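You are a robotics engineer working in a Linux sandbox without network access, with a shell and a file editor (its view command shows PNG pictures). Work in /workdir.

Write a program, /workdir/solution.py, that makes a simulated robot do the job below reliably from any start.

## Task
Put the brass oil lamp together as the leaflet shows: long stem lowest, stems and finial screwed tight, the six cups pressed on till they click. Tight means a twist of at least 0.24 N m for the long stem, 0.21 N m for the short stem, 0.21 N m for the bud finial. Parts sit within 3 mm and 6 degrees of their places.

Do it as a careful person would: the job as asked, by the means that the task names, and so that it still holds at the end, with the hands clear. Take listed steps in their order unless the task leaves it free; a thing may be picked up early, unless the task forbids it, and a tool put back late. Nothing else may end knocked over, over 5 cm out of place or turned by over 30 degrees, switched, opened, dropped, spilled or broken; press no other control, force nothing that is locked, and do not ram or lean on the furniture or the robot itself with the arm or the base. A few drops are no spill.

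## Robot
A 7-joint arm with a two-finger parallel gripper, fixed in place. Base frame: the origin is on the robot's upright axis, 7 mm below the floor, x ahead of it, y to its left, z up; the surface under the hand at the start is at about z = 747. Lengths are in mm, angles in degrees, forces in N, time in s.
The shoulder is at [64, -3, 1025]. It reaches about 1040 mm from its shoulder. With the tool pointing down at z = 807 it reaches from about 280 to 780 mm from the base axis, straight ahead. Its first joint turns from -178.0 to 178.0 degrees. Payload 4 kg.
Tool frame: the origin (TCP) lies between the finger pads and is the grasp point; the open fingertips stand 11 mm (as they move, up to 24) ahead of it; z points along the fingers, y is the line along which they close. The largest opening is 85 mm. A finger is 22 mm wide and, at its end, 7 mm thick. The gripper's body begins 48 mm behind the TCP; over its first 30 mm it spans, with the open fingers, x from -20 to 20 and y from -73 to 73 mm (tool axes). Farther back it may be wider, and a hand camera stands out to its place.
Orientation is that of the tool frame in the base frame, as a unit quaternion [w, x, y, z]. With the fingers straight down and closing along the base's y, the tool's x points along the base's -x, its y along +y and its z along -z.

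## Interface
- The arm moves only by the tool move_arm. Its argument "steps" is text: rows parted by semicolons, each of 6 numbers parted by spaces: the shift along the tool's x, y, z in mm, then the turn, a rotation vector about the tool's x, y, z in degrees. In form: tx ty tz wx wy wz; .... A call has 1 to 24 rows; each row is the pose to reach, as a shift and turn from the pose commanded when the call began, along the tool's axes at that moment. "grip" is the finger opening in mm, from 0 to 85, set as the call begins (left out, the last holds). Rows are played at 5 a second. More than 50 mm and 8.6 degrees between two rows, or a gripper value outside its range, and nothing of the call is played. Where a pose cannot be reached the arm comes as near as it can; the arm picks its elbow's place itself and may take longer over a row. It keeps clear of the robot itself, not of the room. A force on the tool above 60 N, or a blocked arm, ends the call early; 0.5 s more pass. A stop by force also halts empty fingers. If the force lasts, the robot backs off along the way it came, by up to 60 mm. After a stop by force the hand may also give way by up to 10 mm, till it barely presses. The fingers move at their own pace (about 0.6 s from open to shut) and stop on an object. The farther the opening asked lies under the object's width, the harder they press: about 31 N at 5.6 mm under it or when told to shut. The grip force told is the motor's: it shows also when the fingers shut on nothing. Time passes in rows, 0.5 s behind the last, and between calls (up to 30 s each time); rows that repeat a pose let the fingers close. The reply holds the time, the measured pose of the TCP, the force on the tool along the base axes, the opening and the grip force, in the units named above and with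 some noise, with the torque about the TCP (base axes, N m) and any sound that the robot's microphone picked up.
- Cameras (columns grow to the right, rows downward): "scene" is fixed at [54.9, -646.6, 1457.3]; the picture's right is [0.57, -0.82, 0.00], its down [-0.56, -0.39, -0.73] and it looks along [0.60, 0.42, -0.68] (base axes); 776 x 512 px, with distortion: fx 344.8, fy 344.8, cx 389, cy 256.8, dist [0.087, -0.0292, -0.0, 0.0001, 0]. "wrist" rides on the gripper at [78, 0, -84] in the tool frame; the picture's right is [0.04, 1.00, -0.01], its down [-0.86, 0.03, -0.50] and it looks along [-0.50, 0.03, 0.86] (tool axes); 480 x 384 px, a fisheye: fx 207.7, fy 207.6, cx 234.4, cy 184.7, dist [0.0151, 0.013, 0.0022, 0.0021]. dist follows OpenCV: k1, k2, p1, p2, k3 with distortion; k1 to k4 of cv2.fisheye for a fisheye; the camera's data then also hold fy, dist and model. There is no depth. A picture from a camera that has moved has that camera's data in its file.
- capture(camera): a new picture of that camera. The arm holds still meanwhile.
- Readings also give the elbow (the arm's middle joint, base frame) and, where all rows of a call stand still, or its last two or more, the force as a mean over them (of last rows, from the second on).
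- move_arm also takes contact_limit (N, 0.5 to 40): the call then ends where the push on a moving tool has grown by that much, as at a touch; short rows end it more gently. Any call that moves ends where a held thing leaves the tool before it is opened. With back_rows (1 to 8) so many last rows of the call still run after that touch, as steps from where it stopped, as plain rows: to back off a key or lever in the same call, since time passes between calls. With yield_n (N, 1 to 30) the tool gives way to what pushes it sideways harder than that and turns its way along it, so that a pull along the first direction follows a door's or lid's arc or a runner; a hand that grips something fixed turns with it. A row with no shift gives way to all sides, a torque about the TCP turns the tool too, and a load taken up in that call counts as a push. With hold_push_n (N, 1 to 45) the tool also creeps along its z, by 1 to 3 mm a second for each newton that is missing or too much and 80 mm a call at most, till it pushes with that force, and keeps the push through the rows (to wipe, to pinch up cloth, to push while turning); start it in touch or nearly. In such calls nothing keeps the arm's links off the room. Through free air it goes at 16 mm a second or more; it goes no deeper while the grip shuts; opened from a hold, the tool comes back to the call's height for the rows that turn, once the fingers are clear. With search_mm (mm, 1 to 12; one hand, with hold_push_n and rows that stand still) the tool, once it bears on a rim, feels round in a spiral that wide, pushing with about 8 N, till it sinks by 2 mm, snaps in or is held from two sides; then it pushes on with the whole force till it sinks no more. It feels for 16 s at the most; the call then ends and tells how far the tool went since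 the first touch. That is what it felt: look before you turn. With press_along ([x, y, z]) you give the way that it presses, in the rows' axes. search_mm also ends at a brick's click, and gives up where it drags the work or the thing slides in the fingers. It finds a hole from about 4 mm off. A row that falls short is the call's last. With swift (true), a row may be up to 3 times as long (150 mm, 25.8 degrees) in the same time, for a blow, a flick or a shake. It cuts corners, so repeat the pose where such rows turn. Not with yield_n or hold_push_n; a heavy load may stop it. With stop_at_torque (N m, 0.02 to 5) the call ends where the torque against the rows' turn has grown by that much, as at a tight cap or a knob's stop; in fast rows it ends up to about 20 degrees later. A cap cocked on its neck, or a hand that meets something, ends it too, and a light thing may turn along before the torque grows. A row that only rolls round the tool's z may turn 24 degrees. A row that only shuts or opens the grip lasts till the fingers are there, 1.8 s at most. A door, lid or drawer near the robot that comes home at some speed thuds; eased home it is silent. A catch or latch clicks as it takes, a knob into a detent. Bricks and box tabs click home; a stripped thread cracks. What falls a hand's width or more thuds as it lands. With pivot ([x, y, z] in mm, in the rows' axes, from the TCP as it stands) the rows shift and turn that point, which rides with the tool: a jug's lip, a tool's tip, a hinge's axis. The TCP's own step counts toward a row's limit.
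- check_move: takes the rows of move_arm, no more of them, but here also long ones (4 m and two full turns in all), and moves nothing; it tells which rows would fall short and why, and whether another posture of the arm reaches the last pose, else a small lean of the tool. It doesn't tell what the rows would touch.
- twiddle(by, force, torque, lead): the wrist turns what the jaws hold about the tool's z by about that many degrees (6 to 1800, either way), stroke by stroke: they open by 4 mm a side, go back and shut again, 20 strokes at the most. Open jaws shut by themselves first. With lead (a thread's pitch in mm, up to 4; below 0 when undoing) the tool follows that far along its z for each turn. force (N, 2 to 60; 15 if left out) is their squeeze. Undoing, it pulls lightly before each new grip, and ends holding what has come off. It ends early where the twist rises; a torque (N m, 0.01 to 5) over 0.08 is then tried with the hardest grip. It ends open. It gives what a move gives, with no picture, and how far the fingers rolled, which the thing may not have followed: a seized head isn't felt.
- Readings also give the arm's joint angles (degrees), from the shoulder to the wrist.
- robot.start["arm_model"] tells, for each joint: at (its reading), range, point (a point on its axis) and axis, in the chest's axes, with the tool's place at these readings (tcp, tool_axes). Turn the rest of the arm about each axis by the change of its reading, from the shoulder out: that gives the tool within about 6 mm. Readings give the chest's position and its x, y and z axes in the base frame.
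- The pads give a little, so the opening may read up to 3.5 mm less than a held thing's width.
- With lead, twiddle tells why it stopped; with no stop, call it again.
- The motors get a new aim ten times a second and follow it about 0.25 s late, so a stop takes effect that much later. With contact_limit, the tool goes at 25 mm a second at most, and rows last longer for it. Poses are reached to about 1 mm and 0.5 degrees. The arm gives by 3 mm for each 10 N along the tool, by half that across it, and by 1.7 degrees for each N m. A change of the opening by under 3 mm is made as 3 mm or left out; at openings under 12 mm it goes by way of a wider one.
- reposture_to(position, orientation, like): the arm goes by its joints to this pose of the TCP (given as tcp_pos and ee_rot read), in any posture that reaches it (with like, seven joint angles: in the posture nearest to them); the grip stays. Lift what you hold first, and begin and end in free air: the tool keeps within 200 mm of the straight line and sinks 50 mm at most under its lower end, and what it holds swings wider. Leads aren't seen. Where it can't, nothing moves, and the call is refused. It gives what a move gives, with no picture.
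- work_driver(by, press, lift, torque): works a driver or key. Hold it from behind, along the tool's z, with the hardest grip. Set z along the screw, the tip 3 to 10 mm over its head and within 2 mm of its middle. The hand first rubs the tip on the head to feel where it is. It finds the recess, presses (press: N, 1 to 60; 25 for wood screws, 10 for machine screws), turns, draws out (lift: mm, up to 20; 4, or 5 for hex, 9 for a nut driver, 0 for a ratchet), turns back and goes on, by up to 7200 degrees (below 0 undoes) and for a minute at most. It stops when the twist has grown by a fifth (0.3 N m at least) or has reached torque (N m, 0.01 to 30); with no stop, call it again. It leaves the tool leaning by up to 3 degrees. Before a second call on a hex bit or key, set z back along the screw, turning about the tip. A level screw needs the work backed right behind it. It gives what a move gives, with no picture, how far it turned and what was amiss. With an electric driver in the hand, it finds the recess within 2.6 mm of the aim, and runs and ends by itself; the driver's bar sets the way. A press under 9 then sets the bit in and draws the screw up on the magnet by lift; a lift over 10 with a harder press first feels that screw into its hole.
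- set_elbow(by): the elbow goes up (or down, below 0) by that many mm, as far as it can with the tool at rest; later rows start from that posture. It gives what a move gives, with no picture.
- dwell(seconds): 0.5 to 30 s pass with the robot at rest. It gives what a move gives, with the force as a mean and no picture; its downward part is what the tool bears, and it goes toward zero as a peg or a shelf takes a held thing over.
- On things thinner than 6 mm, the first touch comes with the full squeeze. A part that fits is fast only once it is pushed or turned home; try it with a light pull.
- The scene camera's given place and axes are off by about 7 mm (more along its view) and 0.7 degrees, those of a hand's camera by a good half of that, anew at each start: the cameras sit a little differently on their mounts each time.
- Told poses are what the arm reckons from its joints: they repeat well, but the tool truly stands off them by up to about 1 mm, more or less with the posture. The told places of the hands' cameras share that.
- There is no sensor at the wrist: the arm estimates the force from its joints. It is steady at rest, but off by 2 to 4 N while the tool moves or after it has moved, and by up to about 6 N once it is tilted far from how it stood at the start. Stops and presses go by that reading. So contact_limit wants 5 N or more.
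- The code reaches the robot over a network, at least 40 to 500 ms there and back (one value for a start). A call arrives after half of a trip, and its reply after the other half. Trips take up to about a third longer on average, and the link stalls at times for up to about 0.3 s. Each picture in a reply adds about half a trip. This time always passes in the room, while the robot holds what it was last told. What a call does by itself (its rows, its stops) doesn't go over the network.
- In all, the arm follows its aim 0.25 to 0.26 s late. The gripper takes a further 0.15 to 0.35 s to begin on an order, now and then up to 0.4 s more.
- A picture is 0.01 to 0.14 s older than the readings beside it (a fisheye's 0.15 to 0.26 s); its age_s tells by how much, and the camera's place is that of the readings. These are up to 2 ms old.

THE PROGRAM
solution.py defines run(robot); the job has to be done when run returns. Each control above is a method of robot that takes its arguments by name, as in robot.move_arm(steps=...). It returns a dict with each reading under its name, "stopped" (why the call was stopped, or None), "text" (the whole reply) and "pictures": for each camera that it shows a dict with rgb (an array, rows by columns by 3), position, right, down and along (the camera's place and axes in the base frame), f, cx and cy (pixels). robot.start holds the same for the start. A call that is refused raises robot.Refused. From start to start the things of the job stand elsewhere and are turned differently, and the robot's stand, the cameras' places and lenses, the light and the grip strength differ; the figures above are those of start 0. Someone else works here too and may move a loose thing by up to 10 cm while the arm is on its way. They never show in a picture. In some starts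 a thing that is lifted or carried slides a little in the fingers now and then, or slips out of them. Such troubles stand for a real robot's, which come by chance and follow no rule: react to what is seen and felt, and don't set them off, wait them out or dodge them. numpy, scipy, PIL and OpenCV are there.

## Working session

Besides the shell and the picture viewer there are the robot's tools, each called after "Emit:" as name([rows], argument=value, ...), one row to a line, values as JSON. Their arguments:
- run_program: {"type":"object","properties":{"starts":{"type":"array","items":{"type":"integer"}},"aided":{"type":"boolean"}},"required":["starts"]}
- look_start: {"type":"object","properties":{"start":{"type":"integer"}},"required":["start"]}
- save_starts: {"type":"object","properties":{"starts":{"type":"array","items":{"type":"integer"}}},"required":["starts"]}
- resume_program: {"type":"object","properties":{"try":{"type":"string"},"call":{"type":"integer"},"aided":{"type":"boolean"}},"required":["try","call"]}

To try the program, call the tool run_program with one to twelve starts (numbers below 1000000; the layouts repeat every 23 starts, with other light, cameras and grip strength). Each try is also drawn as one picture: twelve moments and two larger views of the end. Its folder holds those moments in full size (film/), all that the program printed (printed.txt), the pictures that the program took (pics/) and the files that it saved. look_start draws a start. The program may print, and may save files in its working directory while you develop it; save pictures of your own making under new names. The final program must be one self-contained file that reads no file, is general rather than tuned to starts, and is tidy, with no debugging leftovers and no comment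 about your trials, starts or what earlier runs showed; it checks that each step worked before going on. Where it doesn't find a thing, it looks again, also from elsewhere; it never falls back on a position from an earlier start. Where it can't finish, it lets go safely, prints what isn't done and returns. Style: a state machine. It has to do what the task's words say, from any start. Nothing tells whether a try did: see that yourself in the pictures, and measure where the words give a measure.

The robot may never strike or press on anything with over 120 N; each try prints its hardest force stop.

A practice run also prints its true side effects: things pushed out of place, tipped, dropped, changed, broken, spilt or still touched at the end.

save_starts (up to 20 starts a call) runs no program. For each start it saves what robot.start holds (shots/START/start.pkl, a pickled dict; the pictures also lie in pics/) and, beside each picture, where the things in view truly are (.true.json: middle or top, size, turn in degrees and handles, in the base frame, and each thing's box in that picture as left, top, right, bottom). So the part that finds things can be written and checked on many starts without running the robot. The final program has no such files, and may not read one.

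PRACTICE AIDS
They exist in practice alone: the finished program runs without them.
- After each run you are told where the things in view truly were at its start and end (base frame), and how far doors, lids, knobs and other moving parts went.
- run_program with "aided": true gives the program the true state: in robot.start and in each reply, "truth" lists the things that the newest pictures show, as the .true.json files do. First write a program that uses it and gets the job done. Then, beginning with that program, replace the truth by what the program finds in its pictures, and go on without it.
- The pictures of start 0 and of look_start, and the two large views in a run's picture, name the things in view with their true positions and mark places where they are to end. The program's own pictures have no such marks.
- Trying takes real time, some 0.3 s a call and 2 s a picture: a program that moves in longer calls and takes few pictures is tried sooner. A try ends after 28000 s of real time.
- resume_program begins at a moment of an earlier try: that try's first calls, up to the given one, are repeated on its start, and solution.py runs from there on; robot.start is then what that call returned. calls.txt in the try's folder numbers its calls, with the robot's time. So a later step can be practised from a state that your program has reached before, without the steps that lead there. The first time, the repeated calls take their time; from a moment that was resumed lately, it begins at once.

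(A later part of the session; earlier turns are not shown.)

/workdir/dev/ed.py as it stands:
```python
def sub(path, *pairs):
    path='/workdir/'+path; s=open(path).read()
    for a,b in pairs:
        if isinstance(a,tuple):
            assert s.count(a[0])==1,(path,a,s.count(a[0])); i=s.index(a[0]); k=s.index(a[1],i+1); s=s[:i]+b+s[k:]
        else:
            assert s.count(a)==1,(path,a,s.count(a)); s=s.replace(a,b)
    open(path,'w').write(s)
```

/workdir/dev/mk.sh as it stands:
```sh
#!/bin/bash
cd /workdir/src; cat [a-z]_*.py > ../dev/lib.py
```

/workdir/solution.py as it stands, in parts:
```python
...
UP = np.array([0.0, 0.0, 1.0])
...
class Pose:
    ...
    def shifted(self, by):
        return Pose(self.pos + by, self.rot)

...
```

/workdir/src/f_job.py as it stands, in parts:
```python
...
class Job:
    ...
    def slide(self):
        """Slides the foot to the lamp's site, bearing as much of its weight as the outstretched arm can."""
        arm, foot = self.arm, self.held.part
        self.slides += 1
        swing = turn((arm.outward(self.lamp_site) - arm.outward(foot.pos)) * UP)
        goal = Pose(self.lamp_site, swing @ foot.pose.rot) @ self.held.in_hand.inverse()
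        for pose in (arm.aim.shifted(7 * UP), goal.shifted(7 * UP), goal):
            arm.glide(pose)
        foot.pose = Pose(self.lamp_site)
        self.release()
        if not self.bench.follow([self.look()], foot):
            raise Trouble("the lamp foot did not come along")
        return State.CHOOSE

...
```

```bash
cd /workdir; cat dev/log.py; cat dev/sol.sh; sed -n 1,60p runs/044_start73/log.txt | cut -c1-200
```

```text
import pickle,time
SHOVE=0; TW=0; NOCUPS=0; FLIP=0; LOOSEN=False; DRILL=0; OVER=False; DROP=0.0; LIMIT=2200
np.set_printoptions(precision=1, suppress=True, linewidth=200)
def run(robot):
    j=Job(robot); L=open('log.txt','w'); shots=[]; last={}
    def say(*a): print('%6.1f'%j.arm.reading['t'],*a,file=L,flush=True)
    cap=robot.capture
    class R:
        Refused=robot.Refused
        def capture(s,camera): r=cap(camera=camera); last['T']=r.get('truth'); return r
    j.robot=R(); P=lambda p:(p.pos,p.rot)
    def err(part,pose=None):
        T=[t for t in last['T'] or [] if t['name']==part.kind.name.replace('lamp foot','lamp').replace('lamp','lamp foot')]
        if not T: return ''
        p=Part(part.kind,pose or part.pose); c=j.eye.middle(p) if part.kind.name!='lamp' else p.pos+34*j.eye.scale*UP
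        t=min(T,key=lambda t:np.linalg.norm(c-t['centre'])); s=f"err(tool) {(c-t['centre'])@j.arm.tool.rot} tilt {t['tilt']}"
        if part.kind.name=='lamp' and j.free_pegs: s+=' yaw err %s'%[round(wrap(bearing(p.pose.rot@j.free_pegs[0])-t['yaw'],60),1) for t in last['T'] if t['name']=='branch ring']
        return s
    look=j.look
    def look2():
        v=look(); b=j.bench
        shots.append(dict(png=cv2.imencode('.png',v.lens['rgb'])[1],lens={k:x for k,x in v.lens.items() if k!='rgb'},tool=P(v.tool),opening=j.arm.opening,state=last['s'],T=last['T'],shared=j.eye.shared.copy(),t=j.arm.reading['t'],
            held=j.held and (j.held.part.kind.name,P(j.held.in_hand)),target=j.target and (j.target.kind.name,P(j.target.pose)),loose=[(p.kind.name,P(p.pose)) for p in b.loose],lamp=b.lamp and (P(b.lamp.pose),[(q.profile[1:-1],P(q.pose)) for q in b.lamp.kind.pieces],b.lamp.kind.spokes)))
        return v
    j.look=look2
    fol=j.bench.follow
    def fol2(views,part,*a,**k):
        p0=part.pos; r=fol(views,part,*a,**k); say('   follow #%d'%(len(shots)-1),part.kind.name,r,'moved',part.pos-p0,'sup %.2f'%j.eye.support(views,part),err(part)); return r
    j.bench.follow=fol2
    un=j.unwind
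    def un2(): say('UNWIND TROUBLE from',j.arm.coordinates(j.arm.tool),j.arm.reading['joint angles']); un(); say('   unwound',j.arm.reading['joint angles'])
    j.unwind=un2
    gl=j.arm.glide
    def gl2(p): gl(p); say('   glide',j.arm.tool.pos-p.pos,j.arm.coordinates(j.arm.tool),j.arm.force)
    j.arm.glide=gl2
    ch=j.check_hold
    def ch2(*a):
        e=err(j.held.part,j.arm.tool@j.held.in_hand); r=ch(*a); say('   hold #%d'%(len(shots)-1),r,e,'' if r else 'then '+err(j.held.part)); return r
    j.check_hold=ch2
    ro=j.arm.roll
    def ro2(*a,**k): r=ro(*a,**k); say('   roll',a,r); return r
    j.arm.roll=ro2
    lo=j.arm.creep
    def lo2(to,**k): r=lo(to,**k); say('   lower',r,j.arm.tool.pos,'above %.1f'%(j.arm.tool.pos[2]-to),j.arm.force); return r
    j.arm.creep=lo2
    pr=j.arm.press
    def pr2(*a,**k): p0=j.arm.tool.pos; r=pr(*a,**k); say('   press',j.arm.tool.pos-p0,'aim',j.arm.aim.pos-p0,'F',j.arm.force,r); return r
    j.arm.press=pr2
    pl=j.arm.play
    def pl2(*a,**k):
        try: return pl(*a,**k)
        finally:
            h=[l for l in j.arm.reading['text'].split('\n') if l.startswith('heard')]
            if h: say('   ',h,j.arm.tool.pos)
    j.arm.play=pl2
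    tw=j.arm.twiddle
    ns=[0]
    def tw2(*a):
        ns[0]+=1
        if SHOVE and ns[0] in SHOVE:
            q=j.arm.aim; j.arm.go(q.shifted(27*q.rot[:,0]))
        try: return tw(*a)
        finally: say('   twiddle',j.arm.reading.get('fingers rolled'),j.arm.reading['stopped'],j.arm.tool.pos,j.arm.coordinates(j.arm.tool)[3:],j.arm.reading['joint angles'],[(t['name'][:4],t['centre'],t['yaw'],t['tilt']) for t in cap(camera='scene').get('truth') or [] if t['name'] in('lamp foot',j.target.kind.name)] if TW else '')
    j.arm.twiddle=tw2
    for st in State:
        if st is not State.END:
            def wrapf(f,st=st):
                def g():
                    last['s']=st.name
                    try: o=f()
                    except Exception as e: say(st.name,'TROUBLE',e,j.arm.tool.pos,'open',j.arm.opening); raise
                    if st is State.CHOOSE: say('==',j.target and j.target.kind.name,j.fitting,o.name)
                    else: say(st.name,j.arm.coordinates(j.arm.tool),'open',j.arm.opening,'j3,7',j.arm.reading['joint angles'][2::2])
                    if st in(State.FIND_FOOT,State.SURVEY): say('   missing',[k.name for k in j.missing()],'lying',[(p.kind.name,round(p.tilt),j.eye.middle(p)) for p in j.bench.loose if p.tilt>1],'truly',[(t['name'],t['tilt'],t['centre']) for t in last['T'] or [] if t['tilt']>2 and t['name']!='leaflet'],'#%d'%len(shots))
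                    return o
                return g
            setattr(j,st.name.lower(),wrapf(getattr(j,st.name.lower())))
    def loosen():
        a=j.arm; lamp=j.bench.lamp
        def Y(): j.look(); d={t['name']:t['yaw'] for t in last['T']}; y=[d.get(n,np.nan) for n in('lamp foot','long stem','short stem','bud finial')]; return [y[0]]+[int(wrap(q)) for q in np.nan_to_num(np.diff(y))]
        f=Part(FINIAL,Pose(j.eye.top(lamp)-FINIAL.height*j.eye.scale*UP)); g=j.plan.reach_round(j.eye.points(f,24*UP),28,21,21,tool_turn(a.outward(f.pos)-50))
        j.travel(j.plan.hover(g,f),45); a.settle(g.shifted(30*UP)); a.creep(g.pos[2]+1); say('loosen',Y(),a.twist); a.grip(0)
        if OVER:
            a.clicked=False; a.press(16); ro(-45,step=-8)
            for F,n in ((16,28),(26,14),(38,14)):
                a.ease(); a.grip(40); a.go(Pose(a.aim.pos,tool_turn(a.outward(f.pos)+30))); say('over base',[ro(2) for _ in range(5)]); a.grip(0); a.press(F,give=2)
                for _ in range(n): t=ro(3); say('over',F,t,round(a.force[2]),round(a.tool.pos[2],1),Y())
        for F in (0,10,20,35)*LOOSEN:
            a.clicked=False; a.press(F); tw=[ro(-3,step=-8) for _ in range(6)]; say('loosen',F,tw,Y())
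        a.ease(); a.grip(45); a.rise(70)
    def guard(f):
        def g(*a,**k):
            if j.arm.reading['t']>LIMIT: raise RuntimeError('too long')
            return f(*a,**k)
        return g
    j.arm.creep=guard(j.arm.creep)
    rng=np.random.default_rng(int(abs(robot.start['tcp_pos'][0]*1000+robot.start['tcp_pos'][1]*10))); st8={}
    pl3=j.arm.play
    def pl4(poses,**k):
        h=j.held
        if h is None or h.part is j.bench.lamp or k or last['s'] not in('PICK','ALIGN','SET_DOWN'): return pl3(poses,**k)
        if st8.get('h') is not h:
            st8.update(h=h,left=rng.uniform(20,170) if rng.random()<DROP*(1 if h.part.tilt<1 else .2) else 1e9)
        at=j.arm.aim.pos
        for i,p in enumerate(poses):
            st8['left']-=np.linalg.norm(p.pos-at); at=p.pos
            if st8['left']<0:
                pl3(poses[:i+1]); a=j.arm; q=a.aim
                if not h.part.kind.radius>40:
                    w=rng.uniform(0,7.5)*heading(rng.uniform(0,360)); qs=[Pose(q.pos,turn(n*w)@q.rot) for n in (1,2,3)]
                    if j.plan.headroom(qs[-1],60)>10 and a.reaches(qs[-1]) and j.plan.clearance(qs[-1],60,j.bench.obstacles(h.part))>5: pl3(qs)
                pl3([a.aim]*3,grip=min(85.,a.opening+14)); j.held=None; a.go(q); j.held=h; pl3([a.aim],grip=0.)
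                say('DROPPED',h.part.kind.name,'from',round(q.pos[2]-j.eye.table)); raise Trouble('test drop')
        return pl3(poses,**k)
    if DROP: j.arm.play=pl4; j.MOST_TROUBLES=45; j.MOST_PICKS=200
    if FLIP:
        tr=j.travel; nn=[0]
        def tr2(*a,**k):
            nn[0]+=1
            if nn[0]%FLIP==0:
                back=j.arm.aim; un(); g=j.arm.tool; x,y,z,w=Rotation.from_matrix(g.rot).as_quat(); s=(-1)**(nn[0]//FLIP); s2=(-1)**(nn[0]//FLIP//2)
                for _ in range(5):
                    with suppress(robot.Refused): j.arm.reading=robot.reposture_to(position=g.pos.tolist(),like=[j.arm.outward(g.pos),0,0,100,170*s,-10,-170*s*s2],orientation=[float(v) for v in (w,x,y,z)]); break
                j.arm.aim=j.arm.tool
                with suppress(OutOfReach): j.cross(back.shifted(30*UP))
                say('FLIPPED TROUBLE',j.arm.reading['joint angles'])
            return tr(*a,**k)
        j.travel=tr2
    if NOCUPS==2:
        ch0=j.choose; j.choose=lambda: ch0() if PAN in j.to_stack else State.WITHDRAW
    elif OVER or NOCUPS:
        ch0=j.choose; j.choose=lambda: ch0() if j.to_stack or j.untight else State.WITHDRAW
    if DRILL:
        j.MOST_TROUBLES=99; j.MOST_PICKS=200; todo=[DISH,RING,PAN,DISH,LONG,RING,PAN,DISH,SHORT,RING,PAN,FINIAL,CUP,DISH,RING,PAN,CUP,CUP][:DRILL]; ch0=j.choose; cnt=[0]
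        def ch1():
            last['s']='CHOOSE'; b=j.bench
            if j.lamp_in_doubt or (j.missing() and j.missing()!=j.given_up_on): return State.SURVEY
            if level_distance(b.lamp.pos,j.lamp_site)>25: return ch0()
            bad=[p for p in b.loose if p.tilt>1 or p.pos[2]>j.eye.table+3]; cnt[0]+=1
            if bad and cnt[0]<8: j.target,j.fitting=max(bad,key=lambda p:p.kind.hole),False
            else:
                while todo and not [p for p in b.loose if p.kind is todo[0]]: todo.pop(0)
                if not todo or cnt[0]>12: return State.WITHDRAW
                j.target=[p for p in b.loose if p.kind is todo[0]][0]; j.fitting=j.plan.straight(j.target)
                if j.fitting and j.target.kind is DISH and len(todo)>DRILL-9:
                    todo.pop(0); cnt[0]=0; a=j.arm; p=j.target; out=a.outward(p.pos); pt=j.eye.points(p,11.5*UP)
                    G=[j.plan.reach_round(pt,55,9,12,tool_turn(out+y,45)) for y in range(-90,91,15)]
                    g=max((g for g in G if a.reaches(g)),key=lambda g:j.plan.clearance(g,72,b.obstacles(p)))
                    j.travel(j.plan.hover(g,p),72); a.creep(g.pos[2],step=5.); a.grip(0); j.held=Held(p,a.tool.inverse()@p.pose,Grasp(g,55,np.eye(3),False)); a.rise(130)
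                    c=at_height(j.plan.free_place(p,j.lamp_site,True),j.eye.table+135); out=a.outward(c)
                    Q=[Pose(c,tool_turn(out+y,-85)) for y in range(-180,180,15)]
                    q=max((q for q in Q if a.reaches(q)),key=lambda q:min(j.plan.clearance(q,72,b.obstacles(p)),40)-abs(a.yaw(q))/50)
                    j.travel(q); a.grip(75); j.held=None; a.rise(60); a.go(Pose(a.aim.pos,tool_turn(bearing(q.rot[:,1])+90))); say('DROPPED flipped dish'); raise Trouble('test flip')
            say('==',j.target.kind.name,j.fitting); return State.PICK
        def al1():
            last['s']='ALIGN'; a=j.arm; h=j.held; todo.pop(0); cnt[0]=0
            O=[p for p in j.bench.others(h.part) if 380<a.range_of(p.pos)<680]; o=O[rng.integers(len(O))]
            c=j.eye.middle(o)+rng.uniform(.25,.9)*(h.part.kind.radius+o.kind.radius)*heading(rng.uniform(0,360)); P_=j.bench.obstacles(h.part)
            z=P_[np.linalg.norm((P_-c)[:,:2],axis=1)<h.part.kind.radius+25][:,2].max()+rng.uniform(25,70)+h.in_hand.pos[2]
            j.travel(a.drawn_in(Pose(at_height(c,z),tool_turn(a.outward(c))))); a.grip(a.opening+14); a.grip(0); say('DROPPED',h.part.kind.name,'on',o.kind.name); raise Trouble('test drop')
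        j.choose,j.align=ch1,al1
    try:
        j.run()
        if last['T'] and not j.to_stack and (LOOSEN or OVER): loosen()
    finally: pickle.dump(shots,open('shots.pkl','wb'))
#!/bin/bash
cd /workdir; bash dev/mk.sh; cat dev/lib.py dev/log.py > solution.py; echo "$1" >> solution.py; python3 -c "import ast;ast.parse(open('solution.py').read())"
  44.6 FIND_FOOT [602.9  22.1 881.    0.1  -0.1 124.3] open 85.0 j3,7 [-30.9, 25.1, 109.2]
  44.6    missing [] lying [] truly [] #14
  44.6 == oil cup False PICK
  58.4    follow #14 oil cup True moved [-0.1  0.1  0. ] sup 0.77 err(tool) [-0.3  0.7 -2.1] tilt 0
  61.3    lower False [418.7 267.3 775. ] above 0.0 [0.6 0.2 2. ]
  64.4 PICK [447.6  36.7 800.    0.2   0.2   0.1] open 42.0 j3,7 [13.9, -13.9, 13.0]
  66.6    hold #16 True err(tool) [ 0.6 -0.3 -1.1] tilt 0 
  70.5    lower True [330.3 409.5 775.1] above 14.0 [ 1.  -0.1  1.9]
  73.1 SET_DOWN [490.8  56.6 810.2   0.3   0.1  -2. ] open 52.8 j3,7 [9.1, -8.8, 5.8]
  73.1 == lamp foot False PICK
  76.4    follow #17 lamp foot True moved [-0.5  0.5  0. ] sup 1.00 err(tool) [-0.5 -0.  -1.4] tilt 0
  79.7    lower False [607.7 270.  811.1] above 0.7 [2.2 0.3 1.8]
  81.1 PICK [610.5  26.2 810.8  -0.3  -0.3   0.3] open 7.5 j3,7 [15.6, -14.1, 9.2]
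  82.3    glide [ 0.3  0.  -6.6] [610.5  26.2 810.8  -0.2  -0.3   0.3] [ 5.5  2.  -9.7]
  85.0 SLIDE TROUBLE stopped in row 11: the arm was blocked; the commanded pose is now the measured one [579.9 297.1 818.6] open 7.5
  90.0 RECOVER [592.   30.1 862.7  -3.1 -10.8   1.9] open 18.3 j3,7 [16.4, -10.9, 9.2]
 104.2    follow #24 lamp foot False moved [0. 0. 0.] sup 0.09 err(tool) [11.8 22.9  1.1] tilt 0
 104.2    follow #24 lamp foot True moved [-0.6 -0.5  0. ] sup 0.98 err(tool) [ 0.   0.4 -1.4] tilt 0
 104.2    follow #24 oil cup True moved [-0.5  0.3  0. ] sup 0.96 err(tool) [-0.1 -0.6 -2.2] tilt 0
 104.2 SURVEY [399.5  26.2 980.1  -0.1 -11.9  -0.2] open 85.0 j3,7 [26.2, -5.9, 6.2]
 104.2    missing [] lying [] truly [] #25
 104.2 == lamp foot False PICK
 107.5    follow #25 lamp foot True moved [0.5 0.1 0. ] sup 0.98 err(tool) [ 0.2  0.5 -1.4] tilt 0
 110.8    lower False [587.5 284.1 810.6] above 0.2 [ 1.  -0.1  2.9]
 112.4 PICK [599.1  28.4 810.9   0.2  -0.2   0.1] open 7.5 j3,7 [20.3, -18.8, 12.6]
 113.7    glide [-0.  -0.3 -6.5] [599.1  28.4 810.9   0.2  -0.1   0.1] [ 3.9  2.2 -8.8]
 116.5 SLIDE TROUBLE stopped in row 10: the arm was blocked; the commanded pose is now the measured one [564.3 299.5 816.9] open 7.5
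 121.4 RECOVER [579.7  31.3 862.9  -2.8 -10.7   1.9] open 18.3 j3,7 [19.8, -14.2, 12.0]
 135.4    follow #32 lamp foot True moved [-17.6   5.1   0. ] sup 1.00 err(tool) [-0.3  0.2 -1.5] tilt 0
 135.4 SURVEY [399.9  26.1 980.6  -0.  -11.9   0.3] open 84.7 j3,7 [31.5, -7.3, 8.2]
 135.4    missing [] lying [] truly [] #33
 135.4 == lamp foot False PICK
 138.7    follow #33 lamp foot True moved [ 0.3 -0.1  0. ] sup 1.00 err(tool) [-0.4  0.4 -1.4] tilt 0
 143.7    lower False [570.  289.6 810.2] above -0.2 [1.2 0.  2.9]
 145.1 PICK [586.4  29.6 810.3   0.2  -0.3   0. ] open 7.5 j3,7 [23.7, -21.7, 15.1]
 146.3    glide [ 0.2  0.6 -7.1] [586.4  29.6 810.3   0.2  -0.3   0. ] [ 4.6  2.4 -9.2]
 149.1 SLIDE TROUBLE stopped in row 8: the arm was blocked; the commanded pose is now the measured one [554.5 287.4 815.2] open 7.5
 153.4 RECOVER [569.3  31.3 861.9  -4.1  -9.8   2. ] open 18.3 j3,7 [24.7, -16.5, 13.6]
 167.4    follow #40 lamp foot True moved [-9.8 -6.2  0. ] sup 1.00 err(tool) [-0.1  0.3 -1.4] tilt 0
 167.4 SURVEY [400.2  26.2 980.    0.2 -11.7   0.1] open 85.0 j3,7 [35.7, -8.9, 9.8]
 167.4    missing [] lying [] truly [] #41
 167.4 == lamp foot False PICK
 170.6    follow #41 lamp foot True moved [0.  0.1 0. ] sup 0.98 err(tool) [-0.4  0.2 -1.4] tilt 0
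 174.5    lower False [559.5 283.6 810.2] above -0.2 [0.1 0.5 3.6]
 175.9 PICK [574.3  29.6 810.4  -0.1  -0.1  -0.3] open 7.5 j3,7 [26.8, -24.3, 17.0]
 177.2    glide [-0.3 -0.3 -7. ] [574.3  29.6 810.4  -0.1   0.   -0.3] [ 4.   1.9 -8.8]
 179.7 SLIDE TROUBLE stopped in row 7: the arm was blocked; the commanded pose is now the measured one [543.7 289.1 813.5] open 7.5
 183.8 RECOVER [561.3  31.8 862.2  -2.9  -8.2   1.6] open 18.3 j3,7 [28.3, -20.8, 17.1]
 198.2    follow #48 lamp foot True moved [-12.5   2.3   0. ] sup 0.99 err(tool) [ 0.3  0.3 -1.3] tilt 0
 198.2 SURVEY [399.   26.1 980.8  -0.2 -12.1   0.3] open 85.0 j3,7 [42.5, -9.8, 10.9]
 198.2    missing [] lying [] truly [] #49
 198.2 == lamp foot False PICK
 201.3    follow #49 lamp foot True moved [0.4 0.3 0. ] sup 1.00 err(tool) [ 0.5  0.2 -1.4] tilt 0
 205.5    lower False [547.4 286.3 809.9] above -0.5 [-0.2  1.3  1.5]
 207.2 PICK [565.2  30.4 810.   -0.1  -0.1  -0.1] open 7.5 j3,7 [30.7, -27.7, 20.0]
 208.4    glide [-0.2  0.  -7.4] [565.2  30.4 810.   -0.1  -0.1  -0.1] [  4.1   2.9 -10.7]
 210.8 SLIDE TROUBLE stopped in row 6: the arm was blocked; the commanded pose is now the measured one [530.2 287.7 810.2] open 7.5
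 215.3 RECOVER [553.4  32.3 862.5  -2.5  -6.1   1.1] open 19.1 j3,7 [31.2, -23.2, 18.6]
 229.3    follow #56 lamp foot True moved [-14.9   2.    0. ] sup 0.99 err(tool) [-0.3 -0.1 -1.4] tilt 0
 229.3 SURVEY [399.7  26.2 980.3   0.2 -11.9  -0. ] open 85.0 j3,7 [43.8, -11.0, 12.0]
```

```bash
cd /workdir; python3 - <<'E'
exec(open('dev/ed.py').read())
sub('src/f_job.py',("for pose in (arm.aim.shifted(7 * UP), goal.shifted(7 * UP), goal):","for pose in (arm.aim.shifted(15 * UP), goal.shifted(15 * UP), goal):"))
E
bash dev/sol.sh "LIMIT=3400; NOCUPS=2"; grep -n "15 \* UP" solution.py
```

```text
1446:        for pose in (arm.aim.shifted(15 * UP), goal.shifted(15 * UP), goal):
```

Emit:
run_program(starts=[73,70,77], aided=true)

```text
start 73: the program ran to its end; ended at 332 s after 237 calls; force stops 0; side effects: none; picture: runs/045_start73/film.png
truly, at the start (base frame, mm): lamp foot middle [608.0, 270.0, 774.0], turned -88.0 degrees; drip pan middle [526.0, 484.0, 748.0], turned -78.0 degrees; branch ring middle [701.0, 483.0, 748.0], turned -67.0 degrees; crown dish middle [463.0, 121.0, 748.0], turned -47.0 degrees; long stem middle [605.0, 667.0, 785.0], turned -87.0 degrees; short stem middle [676.0, -13.0, 777.0], turned -79.0 degrees; bud finial middle [394.0, 558.0, 767.0], turned -89.0 degrees; oil cup middle [419.0, 268.0, 752.0], turned -106.0 degrees; oil cup middle [750.0, 207.0, 752.0], turned -95.0 degrees; oil cup middle [494.0, -52.0, 752.0], turned -131.0 degrees; oil cup middle [606.0, 142.0, 752.0], turned -89.0 degrees; oil cup middle [657.0, 68.0, 752.0], turned -93.0 degrees; oil cup middle [607.0, -18.0, 752.0], turned -94.0 degrees
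truly, at the end (base frame, mm): lamp foot middle [511.0, 272.0, 774.0], turned -77.0 degrees; drip pan middle [511.0, 272.0, 789.0], turned -91.0 degrees; branch ring middle [701.0, 483.0, 748.0], turned -67.0 degrees; crown dish middle [368.0, 145.0, 748.0], turned -53.0 degrees; long stem middle [605.0, 667.0, 785.0], turned -87.0 degrees; short stem middle [676.0, -13.0, 777.0], turned -79.0 degrees; bud finial middle [394.0, 558.0, 767.0], turned -89.0 degrees; oil cup middle [331.0, 410.0, 752.0], turned -88.0 degrees; oil cup middle [750.0, 207.0, 752.0], turned -95.0 degrees; oil cup middle [494.0, -52.0, 752.0], turned -131.0 degrees; oil cup middle [670.0, 150.0, 752.0], turned -89.0 degrees; oil cup middle [657.0, 68.0, 752.0], turned -93.0 degrees; oil cup middle [607.0, -18.0, 752.0], turned -94.0 degrees
SLIDE: stopped in row 11: the arm was blocked; the commanded pose is now the measured one
SLIDE: stopped in row 9: the arm was blocked; the commanded pose is now the measured one
SLIDE: stopped in row 8: the arm was blocked; the commanded pose is now the measured one
SLIDE: stopped in row 3: the arm was blocked; the commanded pose is now the measured one
SLIDE: stopped in row 3: the arm was blocked; the commanded pose is now the measured one
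SLIDE: stopped in row 3: the arm was blocked; the commanded pose is now the measured one
PICK: the crown dish is no longer in its place
Not done: the long stem is not on; the branch ring is not on; the short stem is not on; the crown dish is not on; the bud finial is not on; 6 of the cups are not on

start 70: the program ran to its end; ended at 121 s after 76 calls; force stops 0; side effects: none; picture: runs/045_start70/film.png
truly, at the start (base frame, mm): lamp foot middle [614.0, 313.0, 775.0], turned -90.0 degrees; drip pan middle [529.0, 455.0, 750.0], turned -98.0 degrees; branch ring middle [747.0, 504.0, 750.0], turned -80.0 degrees; crown dish middle [697.0, 98.0, 750.0], turned -105.0 degrees; long stem middle [721.0, 36.0, 786.0], turned -127.0 degrees; short stem middle [662.0, 585.0, 778.0], turned -125.0 degrees; bud finial middle [463.0, 556.0, 769.0], turned -71.0 degrees; oil cup middle [476.0, 218.0, 755.0], turned -87.0 degrees; oil cup middle [510.0, 82.0, 755.0], turned -101.0 degrees; oil cup middle [499.0, -38.0, 755.0], turned -91.0 degrees; oil cup middle [600.0, 172.0, 755.0], turned -94.0 degrees; oil cup middle [599.0, 49.0, 755.0], turned -119.0 degrees; oil cup middle [759.0, -44.0, 755.0], turned -50.0 degrees
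truly, at the end (base frame, mm): lamp foot middle [481.0, 301.0, 775.0], turned -84.0 degrees; drip pan middle [481.0, 300.0, 790.0], turned -104.0 degrees; branch ring middle [747.0, 504.0, 750.0], turned -80.0 degrees; crown dish middle [697.0, 98.0, 750.0], turned -105.0 degrees; long stem middle [721.0, 36.0, 786.0], turned -127.0 degrees; bud finial middle [463.0, 556.0, 769.0], turned -71.0 degrees; oil cup middle [680.0, 189.0, 755.0], turned -99.0 degrees; oil cup middle [510.0, 82.0, 755.0], turned -101.0 degrees; oil cup middle [499.0, -38.0, 755.0], turned -91.0 degrees; oil cup middle [600.0, 172.0, 755.0], turned -94.0 degrees; oil cup middle [599.0, 49.0, 755.0], turned -119.0 degrees; oil cup middle [759.0, -44.0, 755.0], turned -50.0 degrees
Not done: the long stem is not on; the branch ring is not on; the short stem is not on; the crown dish is not on; the bud finial is not on; 6 of the cups are not on

start 77: the program ran to its end; ended at 3266 s after 1638 calls; force stops 0; side effects: none; picture: runs/045_start77/film.png
truly, at the start (base frame, mm): lamp foot middle [649.0, 384.0, 780.0], turned -93.0 degrees; drip pan middle [449.0, 619.0, 753.0], turned -66.0 degrees; branch ring middle [629.0, 628.0, 753.0], turned -76.0 degrees; crown dish middle [699.0, 225.0, 753.0], turned -94.0 degrees; long stem middle [326.0, 562.0, 792.0], turned -56.0 degrees; short stem middle [728.0, 127.0, 783.0], turned -116.0 degrees; bud finial middle [413.0, 778.0, 774.0], turned -57.0 degrees; oil cup middle [433.0, 314.0, 758.0], turned -60.0 degrees; oil cup middle [485.0, 262.0, 758.0], turned -59.0 degrees; oil cup middle [430.0, 174.0, 758.0], turned -96.0 degrees; oil cup middle [596.0, 243.0, 758.0], turned -72.0 degrees; oil cup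 middle [525.0, 121.0, 758.0], turned -111.0 degrees; oil cup middle [704.0, 71.0, 758.0], turned -39.0 degrees
truly, at the end (base frame, mm): lamp foot middle [578.0, 367.0, 780.0], turned -90.0 degrees; drip pan middle [449.0, 619.0, 753.0], turned -66.0 degrees; branch ring middle [629.0, 628.0, 753.0], turned -76.0 degrees; crown dish middle [699.0, 225.0, 753.0], turned -94.0 degrees; long stem middle [326.0, 562.0, 792.0], turned -56.0 degrees; short stem middle [728.0, 127.0, 783.0], turned -116.0 degrees; bud finial middle [413.0, 778.0, 774.0], turned -57.0 degrees; oil cup middle [433.0, 314.0, 758.0], turned -60.0 degrees; oil cup middle [485.0, 262.0, 758.0], turned -59.0 degrees; oil cup middle [430.0, 174.0, 758.0], turned -96.0 degrees; oil cup middle [596.0, 243.0, 758.0], turned -72.0 degrees; oil cup middle [525.0, 121.0, 758.0], turned -111.0 degrees; oil cup middle [704.0, 71.0, 758.0], turned -39.0 degrees
PICK: the fingers shut to 0.0 mm on the lamp foot
PICK: the fingers shut to 0.0 mm on the lamp foot
PICK: the fingers shut to 0.0 mm on the lamp foot
PICK: the fingers shut to 0.0 mm on the lamp foot
PICK: the fingers shut to 0.0 mm on the lamp foot
PICK: the fingers shut to 0.0 mm on the lamp foot
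PICK: the fingers shut to 0.0 mm on the lamp foot
PICK: the fingers shut to 0.0 mm on the lamp foot
PICK: the fingers shut to 0.0 mm on the lamp foot
PICK: the fingers shut to 0.0 mm on the lamp foot
PICK: the fingers shut to 0.0 mm on the lamp foot
PICK: the fingers shut to 0.0 mm on the lamp foot
PICK: the fingers shut to 0.0 mm on the lamp foot
PICK: the fingers shut to 0.0 mm on the lamp foot
PICK: the fingers shut to 0.0 mm on the lamp foot
PICK: the fingers shut to 0.0 mm on the lamp foot
PICK: the fingers shut to 0.0 mm on the lamp foot
PICK: the fingers shut to 0.0 mm on the lamp foot
PICK: the fingers shut to 0.0 mm on the lamp foot
PICK: the fingers shut to 0.0 mm on the lamp foot
PICK: the fingers shut to 0.0 mm on the lamp foot
PICK: the fingers shut to 0.0 mm on the lamp foot
PICK: the fingers shut to 0.0 mm on the lamp foot
PICK: the fingers shut to 0.0 mm on the lamp foot
PICK: the fingers shut to 0.0 mm on the lamp foot
PICK: the fingers shut to 0.0 mm on the lamp foot
PICK: the fingers shut to 0.0 mm on the lamp foot
PICK: the fingers shut to 0.0 mm on the lamp foot
PICK: the fingers shut to 0.0 mm on the lamp foot
PICK: the fingers shut to 0.0 mm on the lamp foot
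Not done: the drip pan is not on; the long stem is not on; the branch ring is not on; the short stem is not on; the crown dish is not on; the bud finial is not on; 6 of the cups are not on
```

```bash
cd /workdir; grep -n "lamp foot False PICK" runs/045_start77/log.txt | head -3; sed -n 18,60p runs/045_start77/log.txt | cut -c1-200; grep -n -B1 -A3 "lamp foot False PICK" runs/044_start77/log.txt | cut -c1-200; grep glide runs/045_start7[03]/log.txt
```

```text
6: 214.6 == lamp foot False PICK
14: 344.7 == lamp foot False PICK
22: 449.9 == lamp foot False PICK
 362.8 RECOVER [728.5  57.8 849.3   0.2 -11.9   0.3] open 10.8 j3,7 [28.1, -27.7, 12.7]
 383.6    follow #65 lamp foot True moved [-0.7  0.2  0. ] sup 0.77 err(tool) [  28.2 -281.6    6.5] tilt 0
 449.9 SURVEY [399.8  17.3 989.9  -0.2 -11.8   0. ] open 84.8 j3,7 [51.2, -11.5, 12.7]
 449.9    missing ['drip pan', 'branch ring'] lying [('oil cup', 63, array([696.8,  87.9, 763.9])), ('oil cup', 63, array([437.1, 188.8, 763.9])), ('bud finial', 94, array([704.3,  40.4, 760.8])), ('o
 449.9 == lamp foot False PICK
 457.8    follow #82 lamp foot True moved [0.6 0.  0. ] sup 0.72 err(tool) [ 140.9 -243.2   31.7] tilt 0
 464.1    lower False [447.1 617.3 811.9] above -0.6 [-0.1 -0.3  1.1]
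 465.9 PICK TROUBLE the fingers shut to 0.0 mm on the lamp foot [447.3 617.3 812.2] open 0.0
 470.4 RECOVER [729.1  57.9 848.9   0.1 -12.   -0. ] open 10.8 j3,7 [29.1, -28.5, 12.6]
 490.9    follow #88 lamp foot True moved [-0.3 -0.2  0. ] sup 0.79 err(tool) [  29.3 -281.2    8.4] tilt 0
 555.0 SURVEY [399.   17.  989.9   0.1 -11.8  -0.1] open 85.0 j3,7 [52.8, -12.2, 13.4]
 555.0    missing ['drip pan', 'branch ring'] lying [('oil cup', 63, array([696.8,  87.9, 763.9])), ('oil cup', 63, array([437.1, 188.8, 763.9])), ('bud finial', 94, array([704.3,  40.4, 760.8])), ('o
 555.0 == lamp foot False PICK
 562.5    follow #105 lamp foot True moved [ 0.5 -0.2  0. ] sup 0.69 err(tool) [ 141.7 -242.4   30.1] tilt 0
 568.1    lower False [448.1 616.7 811.9] above -0.6 [ 1.  -0.5  0.4]
 570.0 PICK TROUBLE the fingers shut to 0.0 mm on the lamp foot [448.2 616.8 812.3] open 0.0
 574.6 RECOVER [728.5  57.8 849.3  -0.1 -12.3   0.2] open 10.8 j3,7 [29.8, -29.2, 13.4]
 594.9    follow #111 lamp foot True moved [-0.6  0.3  0. ] sup 0.76 err(tool) [  28.8 -281.4    7.7] tilt 0
 658.6 SURVEY [400.2  17.1 989.9  -0.1 -11.8  -0.1] open 85.0 j3,7 [51.0, -11.8, 12.9]
 658.6    missing ['drip pan', 'branch ring'] lying [('oil cup', 63, array([696.8,  87.9, 763.9])), ('oil cup', 63, array([437.1, 188.8, 763.9])), ('bud finial', 94, array([704.3,  40.4, 760.8])), ('o
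 658.6 == lamp foot False PICK
 666.5    follow #128 lamp foot True moved [ 0.6 -0.2  0. ] sup 0.72 err(tool) [ 140.8 -242.9   31.7] tilt 0
 673.8    lower False [447.6 616.5 812.5] above -0.0 [ 1.  -1.7  0.1]
 675.6 PICK TROUBLE the fingers shut to 0.0 mm on the lamp foot [447.9 617.  812.5] open 0.0
 680.3 RECOVER [729.   57.9 849.5  -0.8 -12.4   0.1] open 10.8 j3,7 [29.6, -28.1, 12.6]
 700.8    follow #134 lamp foot True moved [-0.7  0.1  0. ] sup 0.81 err(tool) [  27.4 -281.5    7.5] tilt 0
 769.1 SURVEY [400.   17.  990.    0.  -12.2   0.1] open 85.0 j3,7 [51.7, -11.7, 13.0]
 769.1    missing ['drip pan', 'branch ring'] lying [('oil cup', 63, array([696.8,  87.9, 763.9])), ('oil cup', 63, array([437.1, 188.8, 763.9])), ('bud finial', 94, array([704.3,  40.4, 760.8])), ('o
 769.1 == lamp foot False PICK
 775.8    follow #151 lamp foot True moved [ 0.3 -0.1  0. ] sup 0.67 err(tool) [ 140.7 -243.3   30.5] tilt 0
 780.0    lower False [447.3 616.5 811.9] above -0.6 [ 0.5  0.1 -0.8]
 781.8 PICK TROUBLE the fingers shut to 0.0 mm on the lamp foot [447.3 616.6 812.4] open 0.0
 786.4 RECOVER [728.1  57.9 849.7  -0.1 -12.    0. ] open 10.8 j3,7 [29.9, -29.2, 13.0]
 806.9    follow #157 lamp foot True moved [-0.4  0.2  0. ] sup 0.74 err(tool) [  27.7 -281.7    7. ] tilt 0
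 870.2 SURVEY [399.2  17.2 989.8  -0.  -12.2  -0.3] open 85.0 j3,7 [51.3, -11.3, 12.2]
 870.2    missing ['drip pan', 'branch ring'] lying [('oil cup', 63, array([696.8,  87.9, 763.9])), ('oil cup', 63, array([437.1, 188.8, 763.9])), ('bud finial', 94, array([704.3,  40.4, 760.8])), ('o
 870.2 == lamp foot False PICK
 877.4    follow #174 lamp foot True moved [ 0.7 -0.1  0. ] sup 0.67 err(tool) [ 141.  -243.    30.6] tilt 0
 884.2    lower False [448.3 616.1 812. ] above -0.5 [ 1.9 -0.2 -0.5]
 886.0 PICK TROUBLE the fingers shut to 0.0 mm on the lamp foot [448.4 616.2 812.3] open 0.0
 890.5 RECOVER [728.4  57.7 849.1   0.1 -12.    0.1] open 10.8 j3,7 [28.9, -28.4, 12.8]
 911.7    follow #180 lamp foot True moved [-0.6 -0.   0. ] sup 0.80 err(tool) [  28.2 -281.4    7.4] tilt 0
 975.0 SURVEY [400.   17.1 989.2  -0.  -12.1   0.2] open 84.8 j3,7 [52.0, -11.9, 13.4]
9-  93.8 SET_DOWN [400.2  13.1 815.9  -0.1   0.   -2.9] open 54.3 j3,7 [14.4, -12.7, 9.7]
10:  93.8 == lamp foot False PICK
11-  97.6    follow #17 lamp foot True moved [ 0.2 -0.   0. ] sup 0.98 err(tool) [-0.7  0.6 -1.2] tilt 0
12- 103.3    lower False [649.2 383.1 816.3] above -0.3 [-1.1 -1.3  0.2]
13- 105.3 PICK [702.1  33.  816.5   0.1  -0.1   0.1] open 8.1 j3,7 [8.8, -8.4, 2.8]
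runs/045_start70/log.txt:  81.8    glide [ -1.4  -1.4 -10.6] [635.3  29.4 814.9  -0.1   0.5   0.2] [  2.5  -2.  -16.5]
runs/045_start70/log.txt:  85.7    glide [0.6 0.3 0.8] [517.   35.5 826.1   0.2   0.4   0. ] [  3.6  -1.8 -16.4]
runs/045_start70/log.txt:  86.8    glide [-0.4  0.6  1. ] [516.3  35.6 811.3   0.2   0.4   0. ] [  1.   -1.1 -16.6]
runs/045_start73/log.txt:  85.3    glide [ -0.3  -0.1 -14.9] [610.1  26.2 810.5  -0.2   0.2  -0.1] [  9.2   3.8 -21.2]
runs/045_start73/log.txt: 116.5    glide [ -0.   -0.1 -14.8] [605.3  33.1 810.6  -0.1   0.   -0. ] [  8.2   5.3 -21.6]
runs/045_start73/log.txt: 147.8    glide [ -0.3   0.  -14.6] [595.8  33.7 810.8  -0.   -0.1  -0.3] [  9.2   5.6 -21.7]
runs/045_start73/log.txt: 178.0    glide [ -0.    0.5 -15.6] [589.2  33.4 809.8  -0.2   0.2   0.3] [  9.7   5.6 -21.5]
runs/045_start73/log.txt: 180.0    glide [24.5 16.9 10.3] [549.1  34.  835.1  -0.4  -5.2   0.6] [25.5 20.5  2.7]
runs/045_start73/log.txt: 209.2    glide [ -0.1   0.2 -14.5] [571.2  31.8 810.9  -0.3  -0.    0.1] [  9.1   5.4 -22.7]
runs/045_start73/log.txt: 211.0    glide [27.3  9.5  4.7] [546.8  33.2 830.6  -1.6  -5.    0.8] [28.1 13.  -5.2]
runs/045_start73/log.txt: 241.1    glide [ -0.6  -0.2 -15.3] [566.4  32.9 810.1  -0.3   0.1  -0.2] [  9.2   5.2 -23.8]
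runs/045_start73/log.txt: 242.9    glide [22.4 10.2  3.6] [542.6  33.6 828.7  -1.4  -4.5   0.5] [28.9 15.3 -5.7]
```

View /workdir/runs/045_start77/film.png

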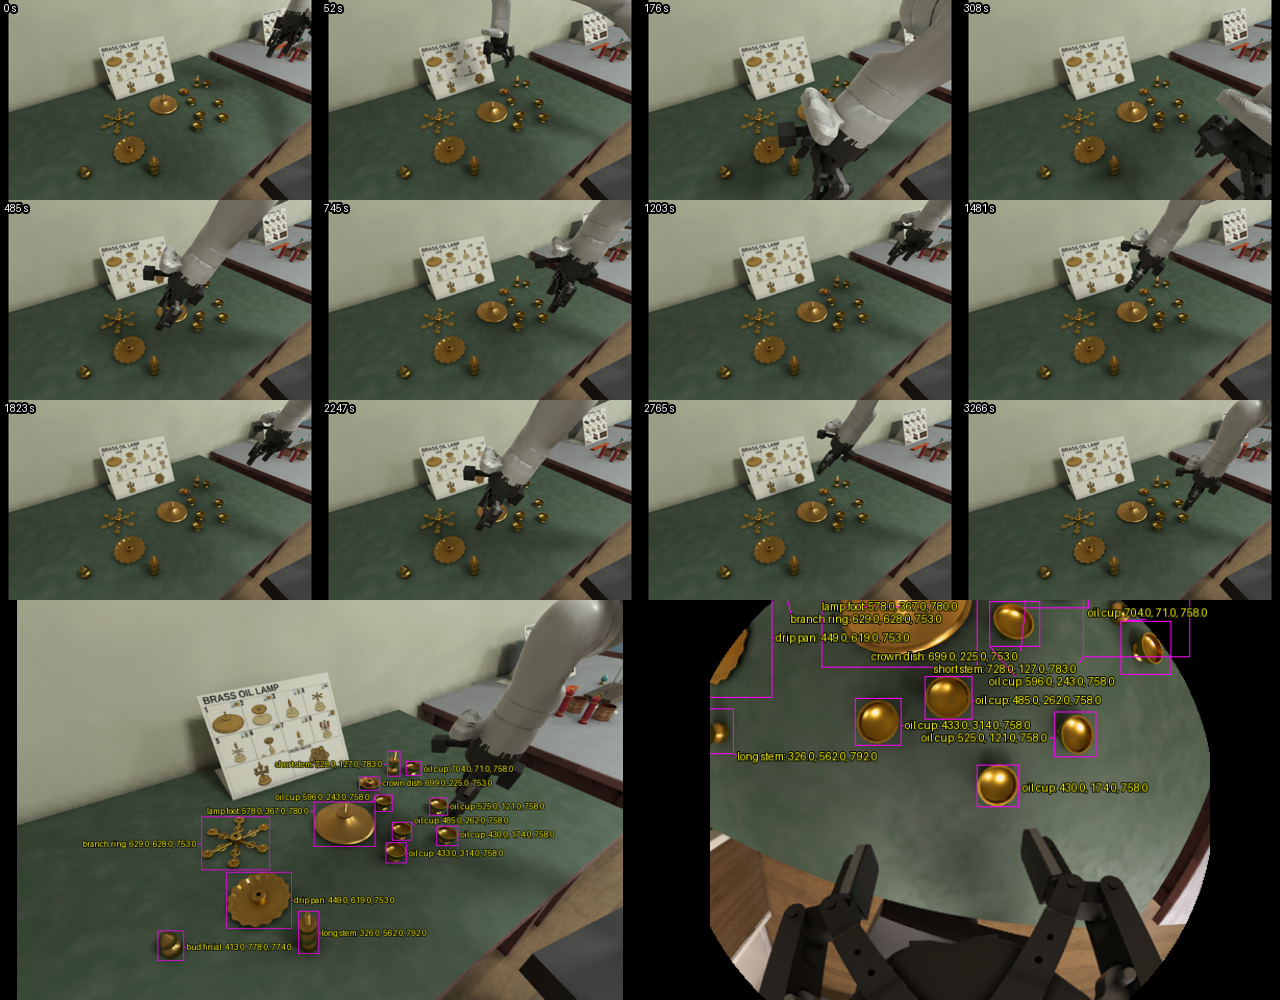

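```bash
cd /workdir; cat src/d_find.py; sed -n 1,14p runs/045_start77/log.txt | cut -c1-260
```

```text
# --------------------------------------------------------------------------- what is on the table

class Bench:
    """What the views have shown: the lamp as far as it is built, the loose parts, free cloth, the leaflet."""

    SURE = 0.6

    def __init__(self, eye):
        self.eye = eye
        self.lamp, self.loose = None, []
        self.spots, self.spot_room, self.leaflet = np.zeros((0, 3)), np.zeros(0), np.zeros((0, 3))

    def others(self, part=None):
        return [other for other in [self.lamp, *self.loose] if other is not part]

    def obstacles(self, part=None):
        return np.concatenate([self.eye.skin(self.others(part)), self.leaflet])

    def covers(self, views, parts):
        return [cv2.dilate(self.eye.mask(view, parts), np.ones((5, 5))) for view in views]

    def resting(self, kind, middle, rot):
        """The part turned that way on the cloth, with its middle over that place."""
        part = Part(kind, Pose(np.zeros(3), rot))
        lowest = self.eye.skin([part])[:, 2].min() if part.tilt > 1 else 0.0
        part.pose = Pose(at_height(middle - self.eye.middle(part), self.eye.table - lowest), rot)
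        return part

    def find_foot(self, views):
        """Finds the foot, the largest part, and with it the table's height and the kit's size."""
        eye = self.eye
        for place, _ in TableMap(views, eye.table + 8).lumps(45)[:1]:
            self.lamp = Part(FOOT, Pose(at_height(place, eye.table)))
            eye.fit(views, [self.lamp], (25, 15, 8, 4, 2), calibrate=True)
            if min(eye.supports(views, self.lamp, least=40), default=0) > 0.3 and 0.85 < eye.scale < 1.2:
                return True
        eye.shared[:] = eye.expected
        self.lamp = None
        return False

    def chart(self, views, away):
        """Notes where there is cloth and where the leaflet stands, leaning in the direction `away`."""
        chart = TableMap(views, self.eye.table)
        room = chart.depth(chart.table & ~chart.paper)[::4, ::4]
        self.spots, self.spot_room = chart.grid[::4, ::4][room > 0], room[room > 0]
        front = chart.paper & ndimage.binary_dilation(chart.cloth)
        posts = np.arange(0, 261, 10)[:, None] * (UP + 0.25 * heading(away))
        self.leaflet = (chart.grid[front][::5, None] + posts).reshape(-1, 3)

    def guesses(self, chart, kinds, fallen):
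        """Parts that might explain the chart's lumps of brass. A flat part that fell may be propped on another."""
        for kind in kinds:
            if kind is RING:
                places = [chart.best_star(self.eye.scale)]
            else:
                places = [(place, 0) for place, radius in chart.lumps(5) if 0.3 < radius / kind.radius / self.eye.scale < 1.9]
            tilts = [0, *kind.rests, *[18] * kind.hole] if fallen else [0]
            for (place, spin), tilt in product(places, tilts):
                for side in range(0, 360, 360 if tilt % 180 == 0 else 90 if kind.hole else 30):
                    rot = turn(tilt * heading(side)) @ turn(spin * UP)
                    yield self.resting(kind, place + rot[:, 2] * max(kind.height / 2 - kind.grip.height, 0), rot)

    def find(self, views, wanted, fallen=False):
        """Adds the parts of the wanted kinds that the views show; with `fallen`, also those that do not stand."""
        eye, lacking = self.eye, list(wanted)
        covers = self.covers(views, self.others())
        rated = []
        for part in self.guesses(TableMap(views, eye.table + 8, covers), dict.fromkeys(wanted), fallen):
            middle, propped = eye.middle(part), 1 < part.tilt < 45
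            near = [k for k, view in enumerate(views) if sample(view.open, view.pixels(middle)[None, None]) > 0.5]
            near = sorted(near, key=lambda k: -views[k].pixels_per_mm(middle))[:6]
            some, hidden = [views[k] for k in near], [covers[k] for k in near]
            eye.fit(some, [part], (14, 9, 5, 3) if part.lying else (9, 5, 3), covers=hidden)
            if propped:
                eye.fit(some, [part], (9, 5, 3, 2), eye.PROPPED, covers=hidden)
            shares = eye.supports(some, part, hidden)
            support = np.mean(shares or 0)
            if support > self.SURE and (not propped or (part.pos[2] > eye.table + 3 and part.tilt < 45)):
                rated.append((support + 0.03 * len(shares) + part.kind.radius / 300 - 0.05 * propped, part))
        for _, part in sorted(rated, key=lambda pair: -pair[0]):
            if part.kind in lacking and self.on_cloth(part) and not self.crowded(part):
                lacking.remove(part.kind)
                self.loose.append(part)
        if fallen and 0 < len(lacking) < len(wanted):
            self.find(views, lacking, fallen)

    def on_cloth(self, part):
        inner = self.spots[self.spot_room > 20]
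        return not len(inner) or np.linalg.norm((inner - self.eye.middle(part))[:, :2], axis=1).min() < 10

    def crowded(self, part):
        """Tells whether a known part already takes up this one's place."""
        def core(part):
            return at_height(self.eye.middle(part), 8 + (part.pos[2] if part.tilt < 45 else self.eye.table))

        return (np.linalg.norm(self.eye.skin(self.others()) - core(part), axis=1).min() < 10
                or any(np.linalg.norm(core(other) - core(part)) < 20 for other in self.others()))

    def forget(self, part):
        self.loose = [other for other in self.loose if other is not part]

    def forget_moved(self, view, held):
        """Forgets the loose parts in whose places the view shows cloth."""
        self.loose = [part for part in self.loose if part is held or not self.eye.absent(view, part)]

    def follow(self, views, part, held=()):
        """Fits a part that should be about where it was; tells whether it is."""
        eye, before = self.eye, part.pose
        covers = self.covers(views, [*self.others(part), *held])

        def best_spin(angles, reaches):
            spun = {angle: Part(part.kind, part.pose @ Pose(np.zeros(3), turn(angle * UP))) for angle in angles}
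            for guess in spun.values():
                eye.fit(views, [guess], reaches, covers=covers)
            return spun[max(angles, key=lambda a: eye.support(views, spun[a], covers) - 0.1 * (abs(a) > 30))].pose

        if part.kind.spokes:
            part.pose = best_spin((0, -20, 20), (10, 5, 2))
            part.pose = best_spin(range(-120, 240, 60), ())
        else:
            eye.fit(views, [part], (10, 5, 2), covers=covers)
        eye.fit(views, [part], (3, 1.5), covers=covers)
        shares = eye.supports(views, part, covers)
        if np.mean(shares or 1) > 0.35 and not any(eye.absent(view, part, 0.2) for view in views):
            return True
        part.pose = before
        return False

    def refind_lamp(self, views):
        """Finds the lamp again after it has been shifted."""
        before = self.lamp.pose
        for place in [before.pos, *(place for place, _ in TableMap(views, self.eye.table + 8).lumps(45)[:2])]:
            self.lamp.pose = Pose(at_height(place, self.eye.table), before.rot)
            if self.follow(views, self.lamp) and self.eye.supports(views, self.lamp):
                return True
        self.lamp.pose = before
        return False


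  58.4 FIND_FOOT [701.7  29.6 870.6  -0.3   0.3 123.6] open 85.0 j3,7 [-14.2, 13.4, 120.5]
  58.4    missing ['drip pan', 'long stem', 'branch ring', 'short stem', 'bud finial', 'oil cup', 'oil cup', 'oil cup', 'oil cup', 'oil cup', 'oil cup'] lying [] truly [] #14
  58.4 == None False SURVEY
 214.6 SURVEY [400.4  17.  989.9   0.1 -12.    0.1] open 85.0 j3,7 [44.4, -9.9, 11.0]
 214.6    missing ['drip pan', 'branch ring', 'oil cup'] lying [('oil cup', 63, array([696.8,  87.9, 763.9])), ('oil cup', 63, array([437.1, 188.8, 763.9])), ('bud finial', 94, array([704.3,  40.4, 760.8])), ('oil cup', 63, array([522.7, 135.9, 763.7])), ('oil
 214.6 == lamp foot False PICK
 227.2    follow #36 lamp foot True moved [ 0.5 -0.2  0. ] sup 0.72 err(tool) [ 141.  -243.    31.2] tilt 0
 231.4    lower False [447.7 615.8 812.5] above -0.0 [ 1.3  0.  -1. ]
 233.0 PICK TROUBLE the fingers shut to 0.0 mm on the lamp foot [447.9 615.9 812.6] open 0.0
 237.6 RECOVER [728.2  57.7 849.5   0.2 -11.9   0.1] open 10.8 j3,7 [25.6, -25.4, 11.6]
 258.3    follow #42 lamp foot True moved [-0.6  0.1  0. ] sup 0.81 err(tool) [  26.6 -281.7    6.4] tilt 0
 344.7 SURVEY [399.5  17.  989.9   0.1 -12.1  -0. ] open 85.0 j3,7 [49.8, -11.2, 12.4]
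 344.7    missing ['drip pan', 'branch ring'] lying [('oil cup', 63, array([696.8,  87.9, 763.9])), ('oil cup', 63, array([437.1, 188.8, 763.9])), ('bud finial', 94, array([704.3,  40.4, 760.8])), ('oil cup', 63, array([522.7, 135.9, 763.7])), ('oil cup', 63, 
 344.7 == lamp foot False PICK
```

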